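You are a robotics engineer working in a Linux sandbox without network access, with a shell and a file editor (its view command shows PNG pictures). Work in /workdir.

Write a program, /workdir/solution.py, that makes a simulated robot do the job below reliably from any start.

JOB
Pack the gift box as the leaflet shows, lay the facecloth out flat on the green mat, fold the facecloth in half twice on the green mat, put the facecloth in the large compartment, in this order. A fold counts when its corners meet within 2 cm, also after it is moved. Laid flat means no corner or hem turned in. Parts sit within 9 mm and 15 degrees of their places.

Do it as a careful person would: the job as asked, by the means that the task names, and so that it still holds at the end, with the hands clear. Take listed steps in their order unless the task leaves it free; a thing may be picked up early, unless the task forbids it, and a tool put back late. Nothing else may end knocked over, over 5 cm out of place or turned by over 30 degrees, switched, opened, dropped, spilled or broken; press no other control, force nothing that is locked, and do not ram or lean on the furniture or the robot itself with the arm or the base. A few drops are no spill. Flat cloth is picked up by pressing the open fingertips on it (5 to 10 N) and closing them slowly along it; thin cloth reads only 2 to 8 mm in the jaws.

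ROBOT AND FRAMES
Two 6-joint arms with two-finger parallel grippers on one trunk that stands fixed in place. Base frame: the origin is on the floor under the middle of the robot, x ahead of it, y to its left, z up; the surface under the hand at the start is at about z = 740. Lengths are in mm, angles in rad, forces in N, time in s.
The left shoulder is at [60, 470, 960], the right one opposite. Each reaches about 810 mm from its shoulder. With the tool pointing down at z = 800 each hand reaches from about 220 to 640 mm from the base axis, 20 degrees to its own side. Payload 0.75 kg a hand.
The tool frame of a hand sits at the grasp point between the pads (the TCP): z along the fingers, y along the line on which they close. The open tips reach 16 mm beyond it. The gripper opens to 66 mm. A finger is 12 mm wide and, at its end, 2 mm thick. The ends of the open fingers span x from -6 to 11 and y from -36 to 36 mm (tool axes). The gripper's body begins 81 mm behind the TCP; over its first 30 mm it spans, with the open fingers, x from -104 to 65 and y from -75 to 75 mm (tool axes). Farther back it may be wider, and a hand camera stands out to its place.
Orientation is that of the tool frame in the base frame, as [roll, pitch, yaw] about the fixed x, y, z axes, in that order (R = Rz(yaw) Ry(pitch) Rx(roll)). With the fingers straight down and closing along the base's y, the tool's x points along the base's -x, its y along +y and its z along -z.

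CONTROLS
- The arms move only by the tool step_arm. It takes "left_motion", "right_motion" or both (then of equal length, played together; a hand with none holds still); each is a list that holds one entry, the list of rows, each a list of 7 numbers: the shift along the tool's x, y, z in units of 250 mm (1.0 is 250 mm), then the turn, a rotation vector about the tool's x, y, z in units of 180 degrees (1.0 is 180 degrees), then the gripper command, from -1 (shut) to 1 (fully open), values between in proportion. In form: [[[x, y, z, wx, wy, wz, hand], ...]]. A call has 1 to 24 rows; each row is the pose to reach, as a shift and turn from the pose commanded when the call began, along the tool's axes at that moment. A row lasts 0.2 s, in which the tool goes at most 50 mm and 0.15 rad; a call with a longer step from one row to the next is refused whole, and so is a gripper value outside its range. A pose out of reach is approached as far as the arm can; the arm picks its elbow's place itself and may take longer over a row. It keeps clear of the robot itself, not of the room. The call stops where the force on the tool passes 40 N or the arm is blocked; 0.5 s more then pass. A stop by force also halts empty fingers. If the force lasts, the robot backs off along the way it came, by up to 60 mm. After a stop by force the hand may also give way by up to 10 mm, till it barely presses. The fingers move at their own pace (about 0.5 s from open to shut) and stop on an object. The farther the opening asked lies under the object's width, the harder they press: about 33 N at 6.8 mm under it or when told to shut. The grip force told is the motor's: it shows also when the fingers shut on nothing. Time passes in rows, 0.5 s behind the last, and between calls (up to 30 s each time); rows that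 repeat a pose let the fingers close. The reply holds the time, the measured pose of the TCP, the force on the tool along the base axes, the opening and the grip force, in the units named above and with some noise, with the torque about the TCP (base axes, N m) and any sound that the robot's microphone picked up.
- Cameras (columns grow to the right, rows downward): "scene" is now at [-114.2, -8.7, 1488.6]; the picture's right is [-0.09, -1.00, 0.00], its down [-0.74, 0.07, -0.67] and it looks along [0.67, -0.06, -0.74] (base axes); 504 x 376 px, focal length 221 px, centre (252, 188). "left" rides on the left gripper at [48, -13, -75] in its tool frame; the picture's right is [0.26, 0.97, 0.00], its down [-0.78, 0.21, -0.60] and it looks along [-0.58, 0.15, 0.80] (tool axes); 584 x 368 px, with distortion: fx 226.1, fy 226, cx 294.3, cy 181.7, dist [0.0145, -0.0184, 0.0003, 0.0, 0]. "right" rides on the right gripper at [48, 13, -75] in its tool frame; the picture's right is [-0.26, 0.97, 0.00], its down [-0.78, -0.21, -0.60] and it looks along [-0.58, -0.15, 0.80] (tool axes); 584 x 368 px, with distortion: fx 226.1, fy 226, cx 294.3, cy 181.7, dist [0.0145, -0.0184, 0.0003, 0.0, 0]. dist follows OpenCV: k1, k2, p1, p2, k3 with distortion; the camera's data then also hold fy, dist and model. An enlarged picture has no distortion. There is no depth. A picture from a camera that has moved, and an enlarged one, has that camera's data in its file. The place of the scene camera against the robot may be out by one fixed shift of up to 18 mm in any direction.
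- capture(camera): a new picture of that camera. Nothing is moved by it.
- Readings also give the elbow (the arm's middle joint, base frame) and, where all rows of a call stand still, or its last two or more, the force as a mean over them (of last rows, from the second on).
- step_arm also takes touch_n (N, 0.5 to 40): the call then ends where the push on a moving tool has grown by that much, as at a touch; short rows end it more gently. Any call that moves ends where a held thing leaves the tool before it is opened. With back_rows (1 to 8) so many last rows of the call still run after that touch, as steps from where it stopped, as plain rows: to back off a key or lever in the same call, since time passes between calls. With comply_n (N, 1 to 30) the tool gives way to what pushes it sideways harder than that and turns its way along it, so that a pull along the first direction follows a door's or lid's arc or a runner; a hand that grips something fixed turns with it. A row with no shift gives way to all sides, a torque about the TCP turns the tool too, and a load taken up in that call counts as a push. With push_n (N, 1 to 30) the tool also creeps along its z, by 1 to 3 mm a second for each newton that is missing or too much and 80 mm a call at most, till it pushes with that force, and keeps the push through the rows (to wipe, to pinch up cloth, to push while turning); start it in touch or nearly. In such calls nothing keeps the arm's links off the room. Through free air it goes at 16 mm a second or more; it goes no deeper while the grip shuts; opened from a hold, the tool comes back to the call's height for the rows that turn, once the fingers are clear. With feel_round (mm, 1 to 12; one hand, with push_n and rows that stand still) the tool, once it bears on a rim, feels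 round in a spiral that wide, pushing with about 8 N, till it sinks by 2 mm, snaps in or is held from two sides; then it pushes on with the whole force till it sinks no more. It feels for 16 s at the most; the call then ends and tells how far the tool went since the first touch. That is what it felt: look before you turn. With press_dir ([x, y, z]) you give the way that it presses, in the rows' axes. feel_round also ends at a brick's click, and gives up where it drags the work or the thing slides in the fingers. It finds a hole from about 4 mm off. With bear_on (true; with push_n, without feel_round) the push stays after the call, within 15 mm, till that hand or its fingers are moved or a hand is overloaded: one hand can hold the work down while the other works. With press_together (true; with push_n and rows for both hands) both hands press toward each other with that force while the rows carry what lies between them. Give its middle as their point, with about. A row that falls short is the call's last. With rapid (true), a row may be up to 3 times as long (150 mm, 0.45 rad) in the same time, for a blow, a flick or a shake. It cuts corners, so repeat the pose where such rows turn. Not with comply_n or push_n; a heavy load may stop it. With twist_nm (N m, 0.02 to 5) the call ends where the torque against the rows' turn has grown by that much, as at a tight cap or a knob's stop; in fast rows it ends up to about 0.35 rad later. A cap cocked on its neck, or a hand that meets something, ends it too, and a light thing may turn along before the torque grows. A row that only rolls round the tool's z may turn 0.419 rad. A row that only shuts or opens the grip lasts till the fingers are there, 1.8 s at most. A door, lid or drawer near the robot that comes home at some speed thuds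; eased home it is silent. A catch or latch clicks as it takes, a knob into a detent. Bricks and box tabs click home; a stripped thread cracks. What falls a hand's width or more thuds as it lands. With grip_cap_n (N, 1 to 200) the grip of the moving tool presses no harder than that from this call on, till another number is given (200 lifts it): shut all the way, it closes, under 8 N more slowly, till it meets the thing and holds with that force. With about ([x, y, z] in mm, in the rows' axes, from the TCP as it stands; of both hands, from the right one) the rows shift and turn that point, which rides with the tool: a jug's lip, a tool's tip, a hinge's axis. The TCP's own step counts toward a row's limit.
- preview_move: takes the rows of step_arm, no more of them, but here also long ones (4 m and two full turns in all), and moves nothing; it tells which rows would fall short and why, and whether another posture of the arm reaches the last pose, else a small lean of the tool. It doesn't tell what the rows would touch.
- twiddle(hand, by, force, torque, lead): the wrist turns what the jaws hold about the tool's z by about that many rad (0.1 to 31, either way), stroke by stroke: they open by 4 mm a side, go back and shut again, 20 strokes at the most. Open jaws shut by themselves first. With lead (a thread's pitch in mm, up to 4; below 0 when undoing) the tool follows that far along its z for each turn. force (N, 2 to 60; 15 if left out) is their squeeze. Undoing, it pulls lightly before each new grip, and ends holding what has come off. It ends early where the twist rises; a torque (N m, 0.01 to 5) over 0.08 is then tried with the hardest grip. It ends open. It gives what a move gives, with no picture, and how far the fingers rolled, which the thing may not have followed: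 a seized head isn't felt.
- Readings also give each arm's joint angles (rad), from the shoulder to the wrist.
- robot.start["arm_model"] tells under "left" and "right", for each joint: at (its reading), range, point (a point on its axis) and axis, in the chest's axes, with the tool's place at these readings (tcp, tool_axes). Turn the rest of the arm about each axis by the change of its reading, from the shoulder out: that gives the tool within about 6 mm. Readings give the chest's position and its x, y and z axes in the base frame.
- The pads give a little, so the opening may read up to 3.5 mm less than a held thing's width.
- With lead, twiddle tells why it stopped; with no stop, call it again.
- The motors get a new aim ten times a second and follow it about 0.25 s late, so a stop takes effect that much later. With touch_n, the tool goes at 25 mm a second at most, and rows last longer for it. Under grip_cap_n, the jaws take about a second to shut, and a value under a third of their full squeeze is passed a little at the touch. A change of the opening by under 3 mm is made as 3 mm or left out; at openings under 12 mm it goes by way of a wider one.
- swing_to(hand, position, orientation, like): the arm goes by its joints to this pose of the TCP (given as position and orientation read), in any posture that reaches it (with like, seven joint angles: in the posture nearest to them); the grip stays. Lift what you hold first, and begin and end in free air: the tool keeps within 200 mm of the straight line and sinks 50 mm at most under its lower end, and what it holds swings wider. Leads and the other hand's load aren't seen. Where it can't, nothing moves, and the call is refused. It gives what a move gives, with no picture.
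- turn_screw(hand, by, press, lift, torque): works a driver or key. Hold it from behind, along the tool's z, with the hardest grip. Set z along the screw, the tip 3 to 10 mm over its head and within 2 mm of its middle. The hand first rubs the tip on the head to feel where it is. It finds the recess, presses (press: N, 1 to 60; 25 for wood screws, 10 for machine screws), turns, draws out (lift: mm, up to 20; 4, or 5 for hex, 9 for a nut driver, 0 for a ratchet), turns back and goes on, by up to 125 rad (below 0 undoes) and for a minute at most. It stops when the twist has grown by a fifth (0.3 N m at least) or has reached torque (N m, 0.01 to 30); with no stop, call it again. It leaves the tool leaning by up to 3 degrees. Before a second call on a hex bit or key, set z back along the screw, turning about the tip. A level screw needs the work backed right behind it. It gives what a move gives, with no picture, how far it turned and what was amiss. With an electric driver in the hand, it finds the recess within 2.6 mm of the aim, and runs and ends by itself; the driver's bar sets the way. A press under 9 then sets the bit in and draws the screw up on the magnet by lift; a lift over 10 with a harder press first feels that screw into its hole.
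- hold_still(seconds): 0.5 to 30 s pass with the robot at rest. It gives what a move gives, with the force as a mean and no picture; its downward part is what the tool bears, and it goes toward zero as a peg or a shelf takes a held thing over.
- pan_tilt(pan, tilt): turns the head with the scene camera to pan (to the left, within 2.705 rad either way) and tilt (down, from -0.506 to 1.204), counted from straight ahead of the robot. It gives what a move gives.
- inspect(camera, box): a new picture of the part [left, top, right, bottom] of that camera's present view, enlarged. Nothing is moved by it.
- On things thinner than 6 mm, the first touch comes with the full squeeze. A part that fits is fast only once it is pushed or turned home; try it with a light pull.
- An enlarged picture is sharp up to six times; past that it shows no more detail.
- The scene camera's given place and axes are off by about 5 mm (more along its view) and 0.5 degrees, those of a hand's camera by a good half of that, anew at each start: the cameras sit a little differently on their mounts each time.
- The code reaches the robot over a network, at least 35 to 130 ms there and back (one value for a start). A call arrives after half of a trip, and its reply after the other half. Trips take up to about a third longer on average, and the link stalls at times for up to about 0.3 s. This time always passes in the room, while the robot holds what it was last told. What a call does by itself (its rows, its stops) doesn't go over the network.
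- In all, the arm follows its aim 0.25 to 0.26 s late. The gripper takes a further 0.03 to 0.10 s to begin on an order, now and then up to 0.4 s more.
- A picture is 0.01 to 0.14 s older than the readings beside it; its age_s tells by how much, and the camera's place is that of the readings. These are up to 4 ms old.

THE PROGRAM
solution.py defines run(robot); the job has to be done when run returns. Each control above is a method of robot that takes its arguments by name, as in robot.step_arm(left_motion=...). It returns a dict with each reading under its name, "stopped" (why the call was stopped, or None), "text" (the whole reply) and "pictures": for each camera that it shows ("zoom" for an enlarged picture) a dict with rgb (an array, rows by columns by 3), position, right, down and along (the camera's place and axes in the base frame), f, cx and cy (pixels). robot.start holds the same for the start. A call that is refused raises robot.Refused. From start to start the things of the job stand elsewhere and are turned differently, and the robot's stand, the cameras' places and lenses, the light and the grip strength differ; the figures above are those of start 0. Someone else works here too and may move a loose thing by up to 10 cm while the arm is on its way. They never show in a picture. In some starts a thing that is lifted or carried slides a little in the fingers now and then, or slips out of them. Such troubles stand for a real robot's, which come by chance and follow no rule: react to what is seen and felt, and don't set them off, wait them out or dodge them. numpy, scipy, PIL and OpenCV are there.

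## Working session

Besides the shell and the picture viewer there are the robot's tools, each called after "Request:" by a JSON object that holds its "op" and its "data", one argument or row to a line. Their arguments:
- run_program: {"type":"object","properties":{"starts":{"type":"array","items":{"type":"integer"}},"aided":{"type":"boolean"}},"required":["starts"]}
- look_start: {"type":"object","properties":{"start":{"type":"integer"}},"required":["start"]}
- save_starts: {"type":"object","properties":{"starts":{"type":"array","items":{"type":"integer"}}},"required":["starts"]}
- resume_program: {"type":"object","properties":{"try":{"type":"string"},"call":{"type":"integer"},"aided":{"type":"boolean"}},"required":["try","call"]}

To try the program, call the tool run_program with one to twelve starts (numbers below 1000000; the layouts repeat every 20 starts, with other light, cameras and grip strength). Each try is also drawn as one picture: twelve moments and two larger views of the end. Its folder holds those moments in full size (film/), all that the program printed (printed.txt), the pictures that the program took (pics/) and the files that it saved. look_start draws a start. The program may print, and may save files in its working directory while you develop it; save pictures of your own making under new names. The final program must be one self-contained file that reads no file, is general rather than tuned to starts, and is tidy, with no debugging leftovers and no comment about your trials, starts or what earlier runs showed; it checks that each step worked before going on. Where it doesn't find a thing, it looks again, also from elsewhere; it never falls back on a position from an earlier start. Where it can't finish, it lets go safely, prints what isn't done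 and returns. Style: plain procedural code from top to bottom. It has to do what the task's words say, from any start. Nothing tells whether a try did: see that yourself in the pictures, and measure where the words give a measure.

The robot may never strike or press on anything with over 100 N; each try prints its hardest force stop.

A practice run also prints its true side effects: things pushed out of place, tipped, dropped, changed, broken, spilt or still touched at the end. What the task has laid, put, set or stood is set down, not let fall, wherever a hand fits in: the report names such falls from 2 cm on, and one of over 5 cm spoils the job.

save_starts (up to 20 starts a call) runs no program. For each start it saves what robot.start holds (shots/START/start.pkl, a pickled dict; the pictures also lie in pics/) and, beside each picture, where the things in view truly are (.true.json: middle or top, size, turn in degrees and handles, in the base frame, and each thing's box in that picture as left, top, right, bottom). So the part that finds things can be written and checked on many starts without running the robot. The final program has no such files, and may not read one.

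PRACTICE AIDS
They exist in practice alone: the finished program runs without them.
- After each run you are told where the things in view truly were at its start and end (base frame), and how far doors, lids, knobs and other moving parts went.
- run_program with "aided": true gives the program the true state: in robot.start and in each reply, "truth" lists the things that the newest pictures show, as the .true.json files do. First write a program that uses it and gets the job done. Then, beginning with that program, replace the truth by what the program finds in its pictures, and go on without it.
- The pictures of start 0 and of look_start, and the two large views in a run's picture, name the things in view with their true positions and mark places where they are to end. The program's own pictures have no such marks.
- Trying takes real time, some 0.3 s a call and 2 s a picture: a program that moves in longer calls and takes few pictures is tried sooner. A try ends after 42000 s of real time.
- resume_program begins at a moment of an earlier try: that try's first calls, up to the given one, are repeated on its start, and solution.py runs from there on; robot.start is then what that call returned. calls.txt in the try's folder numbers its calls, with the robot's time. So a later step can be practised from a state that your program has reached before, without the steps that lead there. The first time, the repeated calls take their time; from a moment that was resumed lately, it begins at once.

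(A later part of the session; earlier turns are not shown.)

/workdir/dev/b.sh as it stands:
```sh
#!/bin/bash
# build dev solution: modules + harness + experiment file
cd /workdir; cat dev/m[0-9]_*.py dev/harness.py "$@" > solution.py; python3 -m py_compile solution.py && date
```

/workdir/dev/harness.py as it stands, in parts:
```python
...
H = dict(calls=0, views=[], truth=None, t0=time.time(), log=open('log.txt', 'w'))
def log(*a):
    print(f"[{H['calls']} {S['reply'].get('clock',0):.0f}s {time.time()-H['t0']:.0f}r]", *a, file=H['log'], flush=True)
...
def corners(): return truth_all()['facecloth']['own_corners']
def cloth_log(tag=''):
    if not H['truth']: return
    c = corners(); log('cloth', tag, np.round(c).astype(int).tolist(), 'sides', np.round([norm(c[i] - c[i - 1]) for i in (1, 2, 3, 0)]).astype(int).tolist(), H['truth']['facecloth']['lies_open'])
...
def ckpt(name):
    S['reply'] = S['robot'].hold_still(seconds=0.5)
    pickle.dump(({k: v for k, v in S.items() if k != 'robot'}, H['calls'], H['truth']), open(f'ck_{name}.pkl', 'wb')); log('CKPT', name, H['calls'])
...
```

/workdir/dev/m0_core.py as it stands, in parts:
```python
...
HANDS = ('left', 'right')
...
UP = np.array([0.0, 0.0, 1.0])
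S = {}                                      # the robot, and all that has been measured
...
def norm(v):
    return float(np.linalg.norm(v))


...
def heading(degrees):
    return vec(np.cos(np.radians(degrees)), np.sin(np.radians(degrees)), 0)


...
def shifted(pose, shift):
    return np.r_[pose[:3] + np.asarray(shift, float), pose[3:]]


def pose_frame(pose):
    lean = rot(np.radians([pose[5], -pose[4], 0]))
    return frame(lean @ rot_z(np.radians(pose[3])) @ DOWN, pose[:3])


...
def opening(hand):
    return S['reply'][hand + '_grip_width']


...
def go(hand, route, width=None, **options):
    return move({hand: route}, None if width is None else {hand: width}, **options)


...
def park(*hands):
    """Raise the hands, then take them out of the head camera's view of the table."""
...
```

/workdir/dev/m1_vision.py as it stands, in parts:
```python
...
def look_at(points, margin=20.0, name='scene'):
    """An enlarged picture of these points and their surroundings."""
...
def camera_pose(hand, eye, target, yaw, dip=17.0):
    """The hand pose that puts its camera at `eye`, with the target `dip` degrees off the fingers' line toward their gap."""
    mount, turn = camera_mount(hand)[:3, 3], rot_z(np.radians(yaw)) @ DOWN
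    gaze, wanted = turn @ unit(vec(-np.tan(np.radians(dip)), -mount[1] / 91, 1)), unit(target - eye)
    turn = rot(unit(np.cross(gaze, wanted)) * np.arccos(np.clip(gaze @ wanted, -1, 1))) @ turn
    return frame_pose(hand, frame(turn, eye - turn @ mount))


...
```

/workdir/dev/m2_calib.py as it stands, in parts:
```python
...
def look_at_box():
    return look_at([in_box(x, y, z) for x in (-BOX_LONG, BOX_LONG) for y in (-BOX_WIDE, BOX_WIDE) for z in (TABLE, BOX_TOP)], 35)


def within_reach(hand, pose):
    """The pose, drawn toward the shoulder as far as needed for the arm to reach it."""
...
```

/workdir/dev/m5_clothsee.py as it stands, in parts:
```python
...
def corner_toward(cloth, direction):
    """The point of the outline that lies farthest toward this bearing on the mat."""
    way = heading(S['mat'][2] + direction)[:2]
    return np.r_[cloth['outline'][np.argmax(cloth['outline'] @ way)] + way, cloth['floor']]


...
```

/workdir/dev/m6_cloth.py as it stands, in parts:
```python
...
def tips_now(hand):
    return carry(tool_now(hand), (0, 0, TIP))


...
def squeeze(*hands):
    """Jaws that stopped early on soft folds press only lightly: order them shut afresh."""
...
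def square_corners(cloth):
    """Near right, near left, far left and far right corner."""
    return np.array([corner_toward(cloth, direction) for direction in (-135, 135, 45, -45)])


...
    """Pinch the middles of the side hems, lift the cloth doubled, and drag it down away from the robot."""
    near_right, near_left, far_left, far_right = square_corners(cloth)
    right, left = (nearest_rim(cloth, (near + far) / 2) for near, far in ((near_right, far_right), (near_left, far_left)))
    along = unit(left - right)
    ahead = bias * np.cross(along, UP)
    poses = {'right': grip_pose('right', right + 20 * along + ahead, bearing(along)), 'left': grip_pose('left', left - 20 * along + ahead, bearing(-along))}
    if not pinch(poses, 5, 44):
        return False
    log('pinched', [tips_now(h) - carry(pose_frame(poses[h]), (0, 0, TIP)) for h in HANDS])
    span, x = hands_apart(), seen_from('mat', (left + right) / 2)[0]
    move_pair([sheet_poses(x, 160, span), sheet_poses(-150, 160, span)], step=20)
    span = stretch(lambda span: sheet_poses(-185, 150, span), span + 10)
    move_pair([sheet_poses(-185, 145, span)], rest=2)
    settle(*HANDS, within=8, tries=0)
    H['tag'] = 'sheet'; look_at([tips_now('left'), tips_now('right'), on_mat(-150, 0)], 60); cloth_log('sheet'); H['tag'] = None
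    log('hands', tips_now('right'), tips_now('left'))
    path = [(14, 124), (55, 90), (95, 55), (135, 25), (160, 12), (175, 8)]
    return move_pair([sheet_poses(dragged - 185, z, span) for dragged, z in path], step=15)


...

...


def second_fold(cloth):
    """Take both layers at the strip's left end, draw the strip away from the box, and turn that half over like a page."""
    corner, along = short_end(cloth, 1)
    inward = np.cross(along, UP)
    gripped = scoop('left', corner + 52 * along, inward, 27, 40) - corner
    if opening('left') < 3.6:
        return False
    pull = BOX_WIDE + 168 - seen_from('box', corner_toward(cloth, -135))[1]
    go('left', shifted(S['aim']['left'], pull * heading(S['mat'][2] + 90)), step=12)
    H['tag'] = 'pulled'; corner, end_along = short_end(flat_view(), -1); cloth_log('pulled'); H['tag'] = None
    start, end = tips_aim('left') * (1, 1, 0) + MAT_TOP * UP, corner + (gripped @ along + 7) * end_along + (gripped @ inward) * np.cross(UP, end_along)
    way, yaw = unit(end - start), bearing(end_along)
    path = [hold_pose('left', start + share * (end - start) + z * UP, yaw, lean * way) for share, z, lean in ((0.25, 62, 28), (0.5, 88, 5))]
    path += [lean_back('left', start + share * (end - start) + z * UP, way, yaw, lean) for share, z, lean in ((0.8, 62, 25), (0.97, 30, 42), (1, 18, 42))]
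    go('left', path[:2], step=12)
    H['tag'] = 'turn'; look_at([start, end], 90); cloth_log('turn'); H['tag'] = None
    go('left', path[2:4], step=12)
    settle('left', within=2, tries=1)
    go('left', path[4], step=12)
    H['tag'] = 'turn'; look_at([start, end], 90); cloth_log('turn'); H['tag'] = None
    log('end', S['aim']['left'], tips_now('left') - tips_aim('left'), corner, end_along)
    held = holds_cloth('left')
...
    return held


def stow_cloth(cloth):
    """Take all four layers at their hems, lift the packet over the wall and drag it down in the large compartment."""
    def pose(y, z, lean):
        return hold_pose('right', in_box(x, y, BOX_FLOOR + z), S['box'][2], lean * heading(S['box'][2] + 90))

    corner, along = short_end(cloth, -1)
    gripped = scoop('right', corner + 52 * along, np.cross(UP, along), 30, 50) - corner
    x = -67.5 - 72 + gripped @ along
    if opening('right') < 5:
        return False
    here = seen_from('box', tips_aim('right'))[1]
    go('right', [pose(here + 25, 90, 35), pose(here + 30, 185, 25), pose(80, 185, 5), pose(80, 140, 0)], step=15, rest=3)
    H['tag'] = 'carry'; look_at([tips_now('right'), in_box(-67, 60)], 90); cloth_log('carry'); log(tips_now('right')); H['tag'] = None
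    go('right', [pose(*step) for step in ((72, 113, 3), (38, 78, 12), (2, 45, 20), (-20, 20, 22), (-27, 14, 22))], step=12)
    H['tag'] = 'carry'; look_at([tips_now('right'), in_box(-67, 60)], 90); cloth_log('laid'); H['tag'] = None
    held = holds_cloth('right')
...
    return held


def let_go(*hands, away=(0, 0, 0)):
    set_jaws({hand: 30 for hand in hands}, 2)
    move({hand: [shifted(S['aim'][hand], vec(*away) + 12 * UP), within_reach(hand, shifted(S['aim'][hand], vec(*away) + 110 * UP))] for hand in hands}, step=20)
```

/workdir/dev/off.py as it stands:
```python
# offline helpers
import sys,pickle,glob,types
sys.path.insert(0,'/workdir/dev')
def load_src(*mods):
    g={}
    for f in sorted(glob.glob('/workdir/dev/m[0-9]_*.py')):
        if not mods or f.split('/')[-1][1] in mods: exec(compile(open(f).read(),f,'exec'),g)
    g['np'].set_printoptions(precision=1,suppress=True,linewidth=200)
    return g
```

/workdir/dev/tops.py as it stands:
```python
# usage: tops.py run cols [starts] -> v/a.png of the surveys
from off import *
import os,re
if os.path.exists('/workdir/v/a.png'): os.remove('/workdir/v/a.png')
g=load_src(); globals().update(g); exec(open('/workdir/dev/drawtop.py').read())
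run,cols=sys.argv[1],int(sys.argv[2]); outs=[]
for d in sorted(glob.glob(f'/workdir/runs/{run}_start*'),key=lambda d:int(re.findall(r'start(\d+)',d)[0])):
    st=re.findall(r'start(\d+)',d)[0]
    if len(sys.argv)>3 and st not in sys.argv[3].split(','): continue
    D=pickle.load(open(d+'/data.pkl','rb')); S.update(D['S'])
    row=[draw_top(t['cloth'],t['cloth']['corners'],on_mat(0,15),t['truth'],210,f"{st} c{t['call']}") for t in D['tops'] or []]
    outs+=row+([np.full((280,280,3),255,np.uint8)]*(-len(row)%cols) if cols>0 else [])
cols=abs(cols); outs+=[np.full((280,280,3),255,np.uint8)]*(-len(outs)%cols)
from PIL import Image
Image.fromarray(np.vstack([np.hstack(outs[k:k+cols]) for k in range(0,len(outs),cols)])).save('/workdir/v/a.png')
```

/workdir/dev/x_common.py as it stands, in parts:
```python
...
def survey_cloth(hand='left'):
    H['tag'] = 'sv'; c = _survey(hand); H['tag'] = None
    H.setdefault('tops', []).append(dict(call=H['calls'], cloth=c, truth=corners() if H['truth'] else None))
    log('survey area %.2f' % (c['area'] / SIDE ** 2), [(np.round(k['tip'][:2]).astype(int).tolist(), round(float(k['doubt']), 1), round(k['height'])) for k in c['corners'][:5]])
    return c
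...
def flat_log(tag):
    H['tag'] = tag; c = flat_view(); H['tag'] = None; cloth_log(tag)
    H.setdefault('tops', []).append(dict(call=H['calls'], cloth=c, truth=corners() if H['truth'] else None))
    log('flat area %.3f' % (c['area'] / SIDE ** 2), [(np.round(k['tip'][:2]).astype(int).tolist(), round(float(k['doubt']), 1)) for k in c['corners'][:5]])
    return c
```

Request:
{"op": "resume_program", "data": {
  "try": "022_start17",
  "call": 165,
  "aided": true
}}

```text
start 17: the program ran to its end; ended at 393 s after 67 calls; force stops 0; side effects: none; picture: runs/023_start17/film.png
truly, at the start (base frame, mm): gift box middle [501.0, -175.0, 760.0], turned -90.0 degrees; squid can middle [601.0, -353.0, 790.0], turned -120.0 degrees; meat loaf can middle [413.0, -326.0, 790.0], turned -175.0 degrees; bean can middle [501.0, -353.0, 790.0], turned -40.0 degrees; soap pack middle [544.0, -443.0, 790.0], turned -87.0 degrees; candle pack middle [401.0, -529.0, 795.0], turned 180.0 degrees; coffee pack middle [630.0, -443.0, 791.0], turned -88.0 degrees; biscuit pack middle [399.0, -448.0, 796.0], turned 136.0 degrees; facecloth middle [462.0, 153.0, 766.0], its own corners [[450.0, 223.0, 762.0], [496.0, 162.0, 746.0], [515.0, 209.0, 756.0], [335.0, 94.0, 753.0]], 23% lying open; green mat top [506.0, 135.0, 744.0], turned -90.0 degrees; large compartment top [434.0, -175.0, 743.0], turned -90.0 degrees; gift goods board middle [501.0, -395.0, 743.0], turned -90.0 degrees; green mat middle [506.0, 135.0, 742.0], turned -90.0 degrees
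truly, at the end (base frame, mm): gift box middle [501.0, -175.0, 760.0], turned -90.0 degrees; squid can middle [601.0, -353.0, 790.0], turned -120.0 degrees; meat loaf can middle [413.0, -364.0, 790.0], turned -177.0 degrees; bean can middle [501.0, -353.0, 790.0], turned -40.0 degrees; soap pack middle [544.0, -443.0, 790.0], turned -87.0 degrees; candle pack middle [401.0, -529.0, 795.0], turned 180.0 degrees; coffee pack middle [630.0, -443.0, 791.0], turned -88.0 degrees; biscuit pack middle [399.0, -448.0, 796.0], turned 136.0 degrees; facecloth middle [419.0, -216.0, 760.0], its own corners [[361.0, -272.0, 771.0], [378.0, -280.0, 791.0], [358.0, -280.0, 797.0], [354.0, -268.0, 797.0]], 24% lying open; green mat top [506.0, 135.0, 744.0], turned -90.0 degrees; large compartment top [434.0, -175.0, 743.0], turned -90.0 degrees
```

```bash
cd /workdir && grep -v 'flat area' runs/023_start17/log.txt | cut -c1-170; rm -f v/a.png; python3 dev/sheet.py 023 'hem|near|carry|stowed' 380 4
```

```text
[165 287s 143r] resumed /workdir/runs/022_start17/ck_fold1.pkl
[166 287s 144r] cloth before [[353, 15, 747], [375, 5, 752], [363, 292, 753], [362, 300, 747]] sides [25, 287, 10, 285] 0.51
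[170 294s 154r] pressed [([-4.8, -8.2, 6.6], np.float64(9.1)), ([-2.6, 2.2, 15.8], np.float64(6.9))]
[171 296s 161r] short {'right': array([-7.9,  5. , -0. ]), 'left': array([-0.8,  7.7, -0. ])}
[172 297s 167r] short {'right': array([-2.6,  0.8, -0. ]), 'left': array([-0.4,  5.4, -0. ])}
[173 297s 172r] short {'right': array([-2.3,  0.2, -0. ]), 'left': array([-0.8,  4.4, -0. ])}
[178 307s 186r] cloth fold1 [[345, 21, 747], [358, 13, 753], [362, 296, 753], [362, 300, 747]] sides [17, 283, 7, 280] 0.51
[180 308s 187r] CKPT even 180
[186 317s 201r] scoop level 1.5 lag [1.3 1.8 1.3] [-3.7, 2.3, 2.3] [417.5 272.7 772.7  -1.2  -1.2 -55. ]
[190 320s 217r] lifted 5.7 24.4 [ -3.2 -34.1   9.2]
[191 320s 218r] cloth edge [[345, 21, 747], [358, 14, 753], [363, 299, 776], [380, 298, 747]] sides [17, 286, 34, 279] 0.5
[193 322s 226r] cloth pulled [[343, 92, 747], [355, 92, 753], [367, 376, 776], [386, 367, 744]] sides [13, 285, 38, 278] 0.5
[195 326s 242r] cloth turn [[343, 93, 747], [356, 92, 753], [351, 240, 860], [374, 270, 830]] sides [14, 183, 48, 198] 0.32
[199 330s 269r] cloth turn [[343, 93, 747], [356, 92, 753], [341, 100, 774], [355, 149, 778]] sides [14, 27, 51, 65] 0.26
[199 330s 269r] end [393.1 112.  774.4  -4.5   4.1  38.8] [-0.6  3.5  0.7] [342.   91.8 744. ] [ 1.  -0.1  0. ]
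[203 338s 287r] cloth fold2 [[343, 93, 747], [355, 92, 753], [334, 95, 754], [334, 105, 766]] sides [13, 21, 16, 24] 0.27
[203 338s 287r] fold2 True 27.910571473905744
[204 338s 287r] cloth near [[343, 93, 747], [355, 92, 753], [334, 95, 754], [334, 105, 766]] sides [13, 21, 16, 24] 0.27
[204 338s 287r] spread 27.910571473905744
[205 340s 288r] CKPT fold2 205
[211 356s 315r] cloth pat [[343, 93, 747], [355, 92, 753], [335, 94, 753], [335, 105, 767]] sides [13, 20, 18, 25] 0.27
[212 356s 315r] cloth near [[343, 93, 747], [355, 92, 753], [335, 94, 753], [335, 105, 767]] sides [13, 20, 18, 25] 0.27
[212 356s 315r] spread 27.65863337187869
[213 357s 316r] CKPT pat 213
[218 368s 333r] scoop level 1.397202483757951 lag [ 6.2 -4.4  0.2] [-3.5, -7.5, 3.4] [392.  121.4 776.7  -6.7   6.5  54.6]
[222 372s 353r] lifted 10.6 22.0 [ 5.7 38.4 12.3]
[223 372s 354r] cloth edge [[351, 99, 757], [353, 92, 783], [332, 94, 784], [331, 111, 792]] sides [27, 21, 19, 42] 0.25
[226 380s 398r] cloth carry [[381, -120, 895], [382, -105, 920], [359, -96, 924], [361, -73, 918]] sides [29, 25, 24, 56] 0.11
[226 380s 398r] [413.6 -92.7 883.1]
[228 384s 428r] cloth laid [[379, -245, 755], [379, -243, 783], [359, -246, 784], [355, -228, 789]] sides [28, 20, 19, 45] 0.23
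[232 393s 450r] cloth stowed [[361, -271, 771], [378, -279, 791], [358, -279, 797], [354, -267, 797]] sides [27, 21, 13, 27] 0.24
[232 393s 450r] stow True 27.495454169734998
[232 393s 450r] end
(1520, 566)
```

View /workdir/v/a.png

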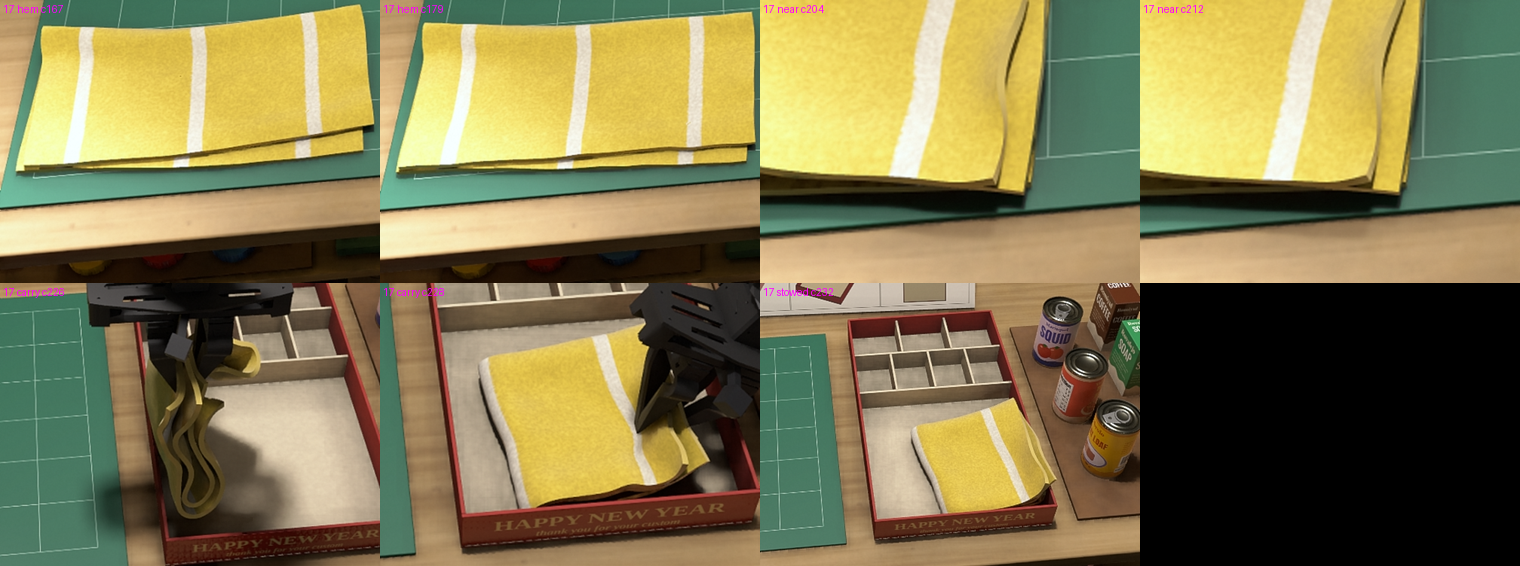

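```bash
cd /workdir
python3 - <<'E'
p='dev/m6_cloth.py'; s=open(p).read()
s=s.replace("bias=-7.0","bias=-5.5")
a=s.index("def slip_off"); b=s.index("def second_fold")
s=s[:a]+'''def slip_off(hand, way, width, aside):
    """Open, lower finger nearly still, then draw the fingers off the held edge: so far toward `way`, and up."""
    tool = pose_frame(S['aim'][hand])
    upper = tool[:3, 1] * -np.sign(tool[:3, 1] @ way)
    opened = within_reach(hand, shifted(S['aim'][hand], 0.3 * (width - opening(hand)) * (upper @ UP * UP + 0.4 * upper)))
    go(hand, opened, width, step=3, rest=1)
    first = shifted(opened, aside * way + 8 * UP)
    go(hand, [within_reach(hand, shifted(first, z * UP + extra * way)) for z, extra in ((0, 0), (35, 8), (110, 8))], step=10)


'''+s[b:]
s=s.replace("slip_off('left', way)","slip_off('left', way, 36, 30)")
s=s.replace("slip_off('right', 0.5 * heading(S['box'][2] - 90))","slip_off('right', heading(S['box'][2] - 90), 60, 8)")
s=s.replace("(gripped @ along) * end_along","(gripped @ along + 7) * end_along")
s=s.replace("((70, 115, 3), (30, 80, 15), (-10, 45, 25), (-38, 20, 30), (-46, 14, 30))","((72, 113, 3), (38, 78, 12), (2, 45, 20), (-20, 20, 22), (-27, 14, 22))")
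a=s.index("def pat("); b=s.index("def stow_cloth"); s=s[:a]+s[b:]
open(p,'w').write(s)
E
cat > dev/x8.py <<'E'
def spread():
    c = corners(); return '3d %.0f xy %.0f' % tuple(max(norm((a - b)[:k]) for a in c for b in c) for k in (3, 2))
def hem_view(cloth):
    H['tag'] = 'hem'; q = square_corners(cloth); look_at([q[0], q[1], q[0] + (40, 0, 0), q[1] + (40, 0, 0)], 15); H['tag'] = None
def back_end(resumed):
    cloth = flat_log('before')
    if 'fine' in resumed:
        log('fold', first_fold(cloth), tips_now('right'), tips_now('left')); let_go(*HANDS); park(*HANDS); cloth = flat_log('fold1'); hem_view(cloth); ckpt('fold1')
    if 'fold2' not in resumed:
        ok = second_fold(cloth); park('left'); cloth = flat_log('fold2'); log('fold2', ok, spread())
        if not ok: return
        survey_cloth(); park('left')
        c = corner_toward(cloth, -135); go('right', camera_pose('right', c + (-60, -130, 90), c + (30, 30, 10), 60), 66); H['tag'] = 'side'; look_at([c + (50, 50, 10)], 75, 'right'); H['tag'] = None; park('right')
        ckpt('fold2')
    ok = stow_cloth(cloth); park('right'); H['tag'] = 'stowed'; look_at_box(); cloth_log('stowed'); log('stow', ok, spread())
experiment = back_end
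E
dev/b.sh dev/x_common.py dev/x8.py
```

```text
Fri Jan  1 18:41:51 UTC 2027
```

Request:
{"op": "resume_program", "data": {
  "try": "017_start17",
  "call": 146,
  "aided": true
}}

```text
start 17: the program ran to its end; ended at 380 s after 78 calls; force stops 0; side effects: none; picture: runs/024_start17/film.png
truly, at the start (base frame, mm): gift box middle [501.0, -175.0, 760.0], turned -90.0 degrees; squid can middle [601.0, -353.0, 790.0], turned -120.0 degrees; meat loaf can middle [413.0, -326.0, 790.0], turned -175.0 degrees; bean can middle [501.0, -353.0, 790.0], turned -40.0 degrees; soap pack middle [544.0, -443.0, 790.0], turned -87.0 degrees; candle pack middle [401.0, -529.0, 795.0], turned 180.0 degrees; coffee pack middle [630.0, -443.0, 791.0], turned -88.0 degrees; biscuit pack middle [399.0, -448.0, 796.0], turned 136.0 degrees; facecloth middle [462.0, 153.0, 766.0], its own corners [[450.0, 223.0, 762.0], [496.0, 162.0, 746.0], [515.0, 209.0, 756.0], [335.0, 94.0, 753.0]], 23% lying open; green mat top [506.0, 135.0, 744.0], turned -90.0 degrees; large compartment top [434.0, -175.0, 743.0], turned -90.0 degrees; gift goods board middle [501.0, -395.0, 743.0], turned -90.0 degrees; green mat middle [506.0, 135.0, 742.0], turned -90.0 degrees
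truly, at the end (base frame, mm): gift box middle [501.0, -175.0, 760.0], turned -90.0 degrees; squid can middle [601.0, -353.0, 790.0], turned -120.0 degrees; meat loaf can middle [412.0, -331.0, 790.0], turned -171.0 degrees; bean can middle [501.0, -353.0, 790.0], turned -40.0 degrees; soap pack middle [544.0, -443.0, 790.0], turned -87.0 degrees; candle pack middle [401.0, -529.0, 795.0], turned 180.0 degrees; coffee pack middle [630.0, -443.0, 791.0], turned -88.0 degrees; biscuit pack middle [399.0, -448.0, 796.0], turned 136.0 degrees; facecloth middle [427.0, -168.0, 755.0], its own corners [[369.0, -244.0, 746.0], [360.0, -235.0, 749.0], [371.0, -250.0, 759.0], [368.0, -231.0, 766.0]], 26% lying open; green mat top [506.0, 135.0, 744.0], turned -90.0 degrees; large compartment top [434.0, -175.0, 743.0], turned -90.0 degrees
```

```bash
cd /workdir && grep -v -e 'flat area' -e CKPT runs/024_start17/log.txt | cut -c1-150; rm -f v/a.png; python3 dev/tops.py 024 -4; cp v/a.png v/b.png; python3 dev/sheet.py 024 'hem|side|stowed' 500 3; python3 -c "
from PIL import Image
a,b=Image.open('v/a.png'),Image.open('v/b.png').crop((840,0,1120,280)).resize((372,372))
W=Image.new('RGB',(a.width+372,a.height)); W.paste(a,(0,0)); W.paste(b,(a.width,0)); W.save('v/a.png')"
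```

```text
[146 247s 0r] resumed /workdir/runs/017_start17/ck_fine.pkl
[147 247s 1r] cloth before [[613, -16, 753], [331, 9, 747], [342, 275, 748], [626, 268, 747]] sides [283, 266, 284, 284] 0.97
[151 255s 24r] STOP step_arm stopped in row 2 (left hand): the held thing left the tool; the commanded pose is now the measured one
[152 263s 67r] weak [(7.7, 2.2), (7.5, 5.7)]
[153 264s 75r]  mid [(4.8, 6.1), (5.3, 6.3)]
[154 265s 81r]  now [(3.7, 25.2), (4.2, 24.7)]
[154 265s 81r] pinch 3 [(3.7, 25.2, 2.8, 8.4), (4.2, 24.7, 6.9, 4.9)]
[155 266s 88r] pinched [array([ 5.6, -1.7, 37.4]), array([ 3. ,  9. , 46.1])]
[159 274s 120r] stretch 271.8776211841417 255.72448900353277
[161 275s 126r] cloth sheet [[340, 2, 777], [319, -2, 782], [313, 282, 766], [333, 286, 761]] sides [22, 285, 21, 285] 0.09
[161 275s 126r] hands [318.4  26.  899.1] [326.2 276.9 893.5]
[162 279s 148r] fold True [492.9  27.  758.6] [493.9 277.2 755. ]
[167 289s 170r] cloth fold1 [[378, 2, 747], [382, 0, 753], [366, 286, 753], [368, 287, 747]] sides [7, 287, 6, 285] 0.5
[174 298s 184r] scoop level 1.028387556717007 lag [ 1.2 -0.1  1.7] [-0.4, 1.0, -2.0] [425.4 265.6 772.2   3.5   3.3 -54.9]
[178 302s 202r] lifted 5.5 24.9 [  4.6 -34.4   8.2]
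[179 302s 203r] cloth edge [[378, 2, 747], [381, 1, 753], [363, 286, 766], [377, 285, 750]] sides [7, 286, 21, 283] 0.48
[181 304s 214r] cloth pulled [[363, 94, 747], [363, 101, 753], [370, 384, 771], [382, 380, 753]] sides [9, 284, 22, 287] 0.49
[183 308s 231r] cloth turn [[363, 94, 747], [363, 102, 753], [362, 237, 864], [382, 272, 846]] sides [10, 175, 44, 205] 0.32
[187 312s 258r] cloth turn [[363, 94, 747], [362, 101, 753], [371, 92, 777], [384, 135, 795]] sides [9, 27, 48, 67] 0.25
[187 312s 258r] end [425.2 117.5 775.4  -2.5   0.1  33. ] [3.3 0.3 4.4] [362.2  94.3 744. ] [ 1. -0.  0.]
[191 321s 279r] cloth fold2 [[363, 94, 747], [359, 101, 752], [365, 88, 760], [367, 107, 767]] sides [9, 16, 20, 24] 0.26
[191 321s 279r] fold2 True 3d 24 xy 19
[198 327s 286r] survey area 0.28 [([363, 85], 5.9, 20), ([360, 241], 6.5, 28), ([500, 236], 6.8, 24), ([501, 93], 9.5, 36)]
[210 355s 326r] scoop level 1.9599115056987557 lag [3.  0.4 5.3] [-4.6, -8.2, 3.2] [414.9 123.8 777.3  -0.1   0.1  55. ]
[214 359s 349r] lifted 10.1 23.2 [ 0.1 38.7 13. ]
[215 359s 350r] cloth edge [[379, 96, 752], [364, 91, 766], [366, 83, 789], [365, 107, 798]] sides [21, 24, 26, 49] 0.24
[218 367s 412r] cloth carry [[377, -129, 890], [355, -107, 908], [362, -92, 932], [366, -76, 919]] sides [36, 29, 21, 61] 0.1
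[218 367s 412r] [413.4 -93.  885.3]
[220 371s 440r] cloth laid [[394, -233, 759], [362, -221, 776], [367, -223, 802], [368, -192, 804]] sides [38, 27, 31, 66] 0.23
[224 380s 463r] cloth stowed [[369, -243, 746], [360, -234, 749], [371, -249, 759], [368, -230, 766]] sides [13, 21, 20, 24] 0.26
[224 380s 463r] stow True 3d 24 xy 19
[224 380s 463r] end
(1500, 373)
```

View /workdir/v/a.png

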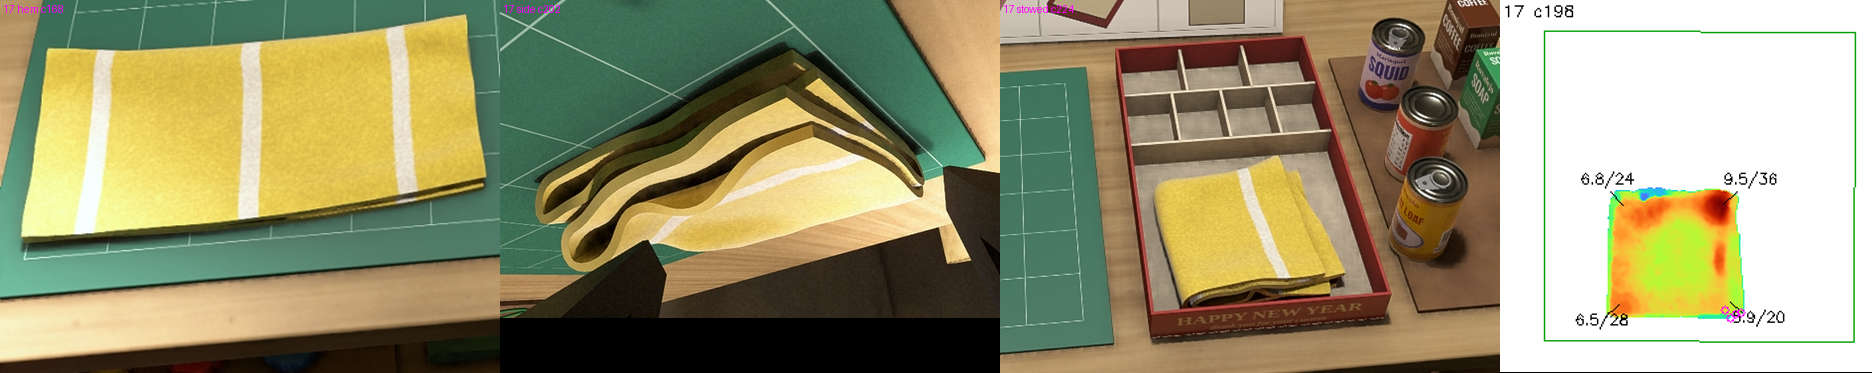

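```bash
cd /workdir
python3 - <<'E'
p='dev/m6_cloth.py'; s=open(p).read()
s=s.replace("def first_fold(cloth, bias=-5.5):","def first_fold(cloth):")
s=s.replace("ahead = bias * np.cross(along, UP)","ahead = np.cross(along, UP)")
s=s.replace("right + 20 * along + ahead","right + 20 * along - 7.5 * ahead").replace("left - 20 * along + ahead","left - 20 * along - 2.5 * ahead")
s=s.replace("(gripped @ along + 7) * end_along + (gripped @ inward) *","(gripped @ along + 3) * end_along + (gripped @ inward - 4.5) *")
open(p,'w').write(s)
import pickle
for n in (0,9):
    D=pickle.load(open(f'runs/004_start{n}/data.pkl','rb'))
    print(type(D), list(D.keys())[:30] if isinstance(D,dict) else [ (x[0] if isinstance(x,tuple) else list(x.keys())) for x in D][:3])
E
ls runs/004_start9/pics | head -40; python3 -c "
import json;J=json.load(open('/workdir/shots/9/pics/000_scene.true.json'));J=J['things'] if isinstance(J,dict) else J
for t in J: print(json.dumps(t)[:260])"
```

```text
<class 'dict'> ['data', 'start']
<class 'dict'> ['data', 'start']
000_left.json
000_left.png
000_right.json
000_right.png
000_scene.json
000_scene.png
002_scene.json
002_scene.png
003_zoom.json
003_zoom.png
004_zoom.json
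004_zoom.png
005_zoom.json
005_zoom.png
006_zoom.json
006_zoom.png
008_left.json
008_left.png
010_left.json
010_left.png
013_left.json
013_left.png
015_left.json
015_left.png
018_left.json
018_left.png
020_left.json
020_left.png
023_left.json
023_left.png
025_left.json
025_left.png
027_left.json
027_left.png
029_left.json
029_left.png
032_left.json
032_left.png
034_left.json
034_left.png
{"name": "gift box", "centre": [401.0, -175.0, 760.0], "size": [207.0, 335.0, 40.0], "yaw": -90.0, "tilt": 0, "foot_top_z": [740.0, 780.0], "box": [241, 125, 305, 197]}
{"name": "squid can", "centre": [501.0, -353.0, 790.0], "size": [53.0, 53.0, 88.0], "yaw": -120.0, "tilt": 0, "foot_top_z": [746.0, 834.0], "box": [297, 120, 313, 143]}
{"name": "meat loaf can", "centre": [272.0, -325.0, 790.0], "size": [53.0, 53.0, 88.0], "yaw": -175.0, "tilt": 0, "foot_top_z": [746.0, 834.0], "box": [305, 162, 325, 185]}
{"name": "bean can", "centre": [386.0, -380.0, 790.0], "size": [53.0, 53.0, 88.0], "yaw": -20.0, "tilt": 0, "foot_top_z": [746.0, 834.0], "box": [310, 138, 328, 161]}
{"name": "soap pack", "centre": [437.0, -535.0, 784.0], "size": [38.0, 56.0, 88.0], "yaw": 8.0, "tilt": 0, "foot_top_z": [740.0, 828.0], "box": [337, 127, 360, 149]}
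{"name": "candle pack", "centre": [353.0, -514.0, 795.0], "size": [38.0, 56.0, 110.0], "yaw": -172.0, "tilt": 0, "foot_top_z": [740.0, 850.0], "box": [339, 138, 366, 164]}
{"name": "coffee pack", "centre": [530.0, -443.0, 791.0], "size": [38.0, 56.0, 90.0], "yaw": -88.0, "tilt": 0, "foot_top_z": [746.0, 836.0], "box": [313, 112, 331, 137]}
{"name": "biscuit pack", "centre": [262.0, -558.0, 759.0], "size": [38.0, 56.0, 100.0], "yaw": -95.0, "tilt": 90, "foot_top_z": [740.0, 778.0], "box": [351, 164, 384, 181]}
{"name": "facecloth", "centre": [463.0, 122.0, 767.0], "corners": [[527.0, 173.0, 762.0], [399.0, 179.0, 768.0], [343.0, 57.0, 753.0], [544.0, 79.0, 749.0]], "top_z": 818.0, "own_corners": [[446.0, 191.0, 763.0], [494.0, 133.0, 746.0], [527.0, 173.0, 762.0], [
{"name": "green mat", "top": [390.0, 136.0, 744.0], "size": [350.0, 350.0], "yaw": -91.0}
{"name": "large compartment", "top": [334.0, -175.0, 743.0], "size": [197.0, 190.0], "yaw": -90.0}
{"name": "gift goods board", "centre": [401.0, -395.0, 743.0], "size": [170.0, 330.0, 6.0], "yaw": -90.0, "tilt": 0, "foot_top_z": [740.0, 746.0], "box": [290, 127, 350, 188]}
{"name": "green mat", "centre": [390.0, 136.0, 742.0], "size": [350.0, 350.0, 4.0], "yaw": -91.0, "tilt": 0, "foot_top_z": [740.0, 744.0], "box": [153, 138, 244, 214]}
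{"name": "gift leaflet", "centre": [729.0, -71.0, 873.0], "size": [420.0, 193.0, 265.0], "yaw": -100.0, "tilt": 0, "foot_top_z": [740.0, 1005.0], "box": [187, 53, 284, 127]}
```

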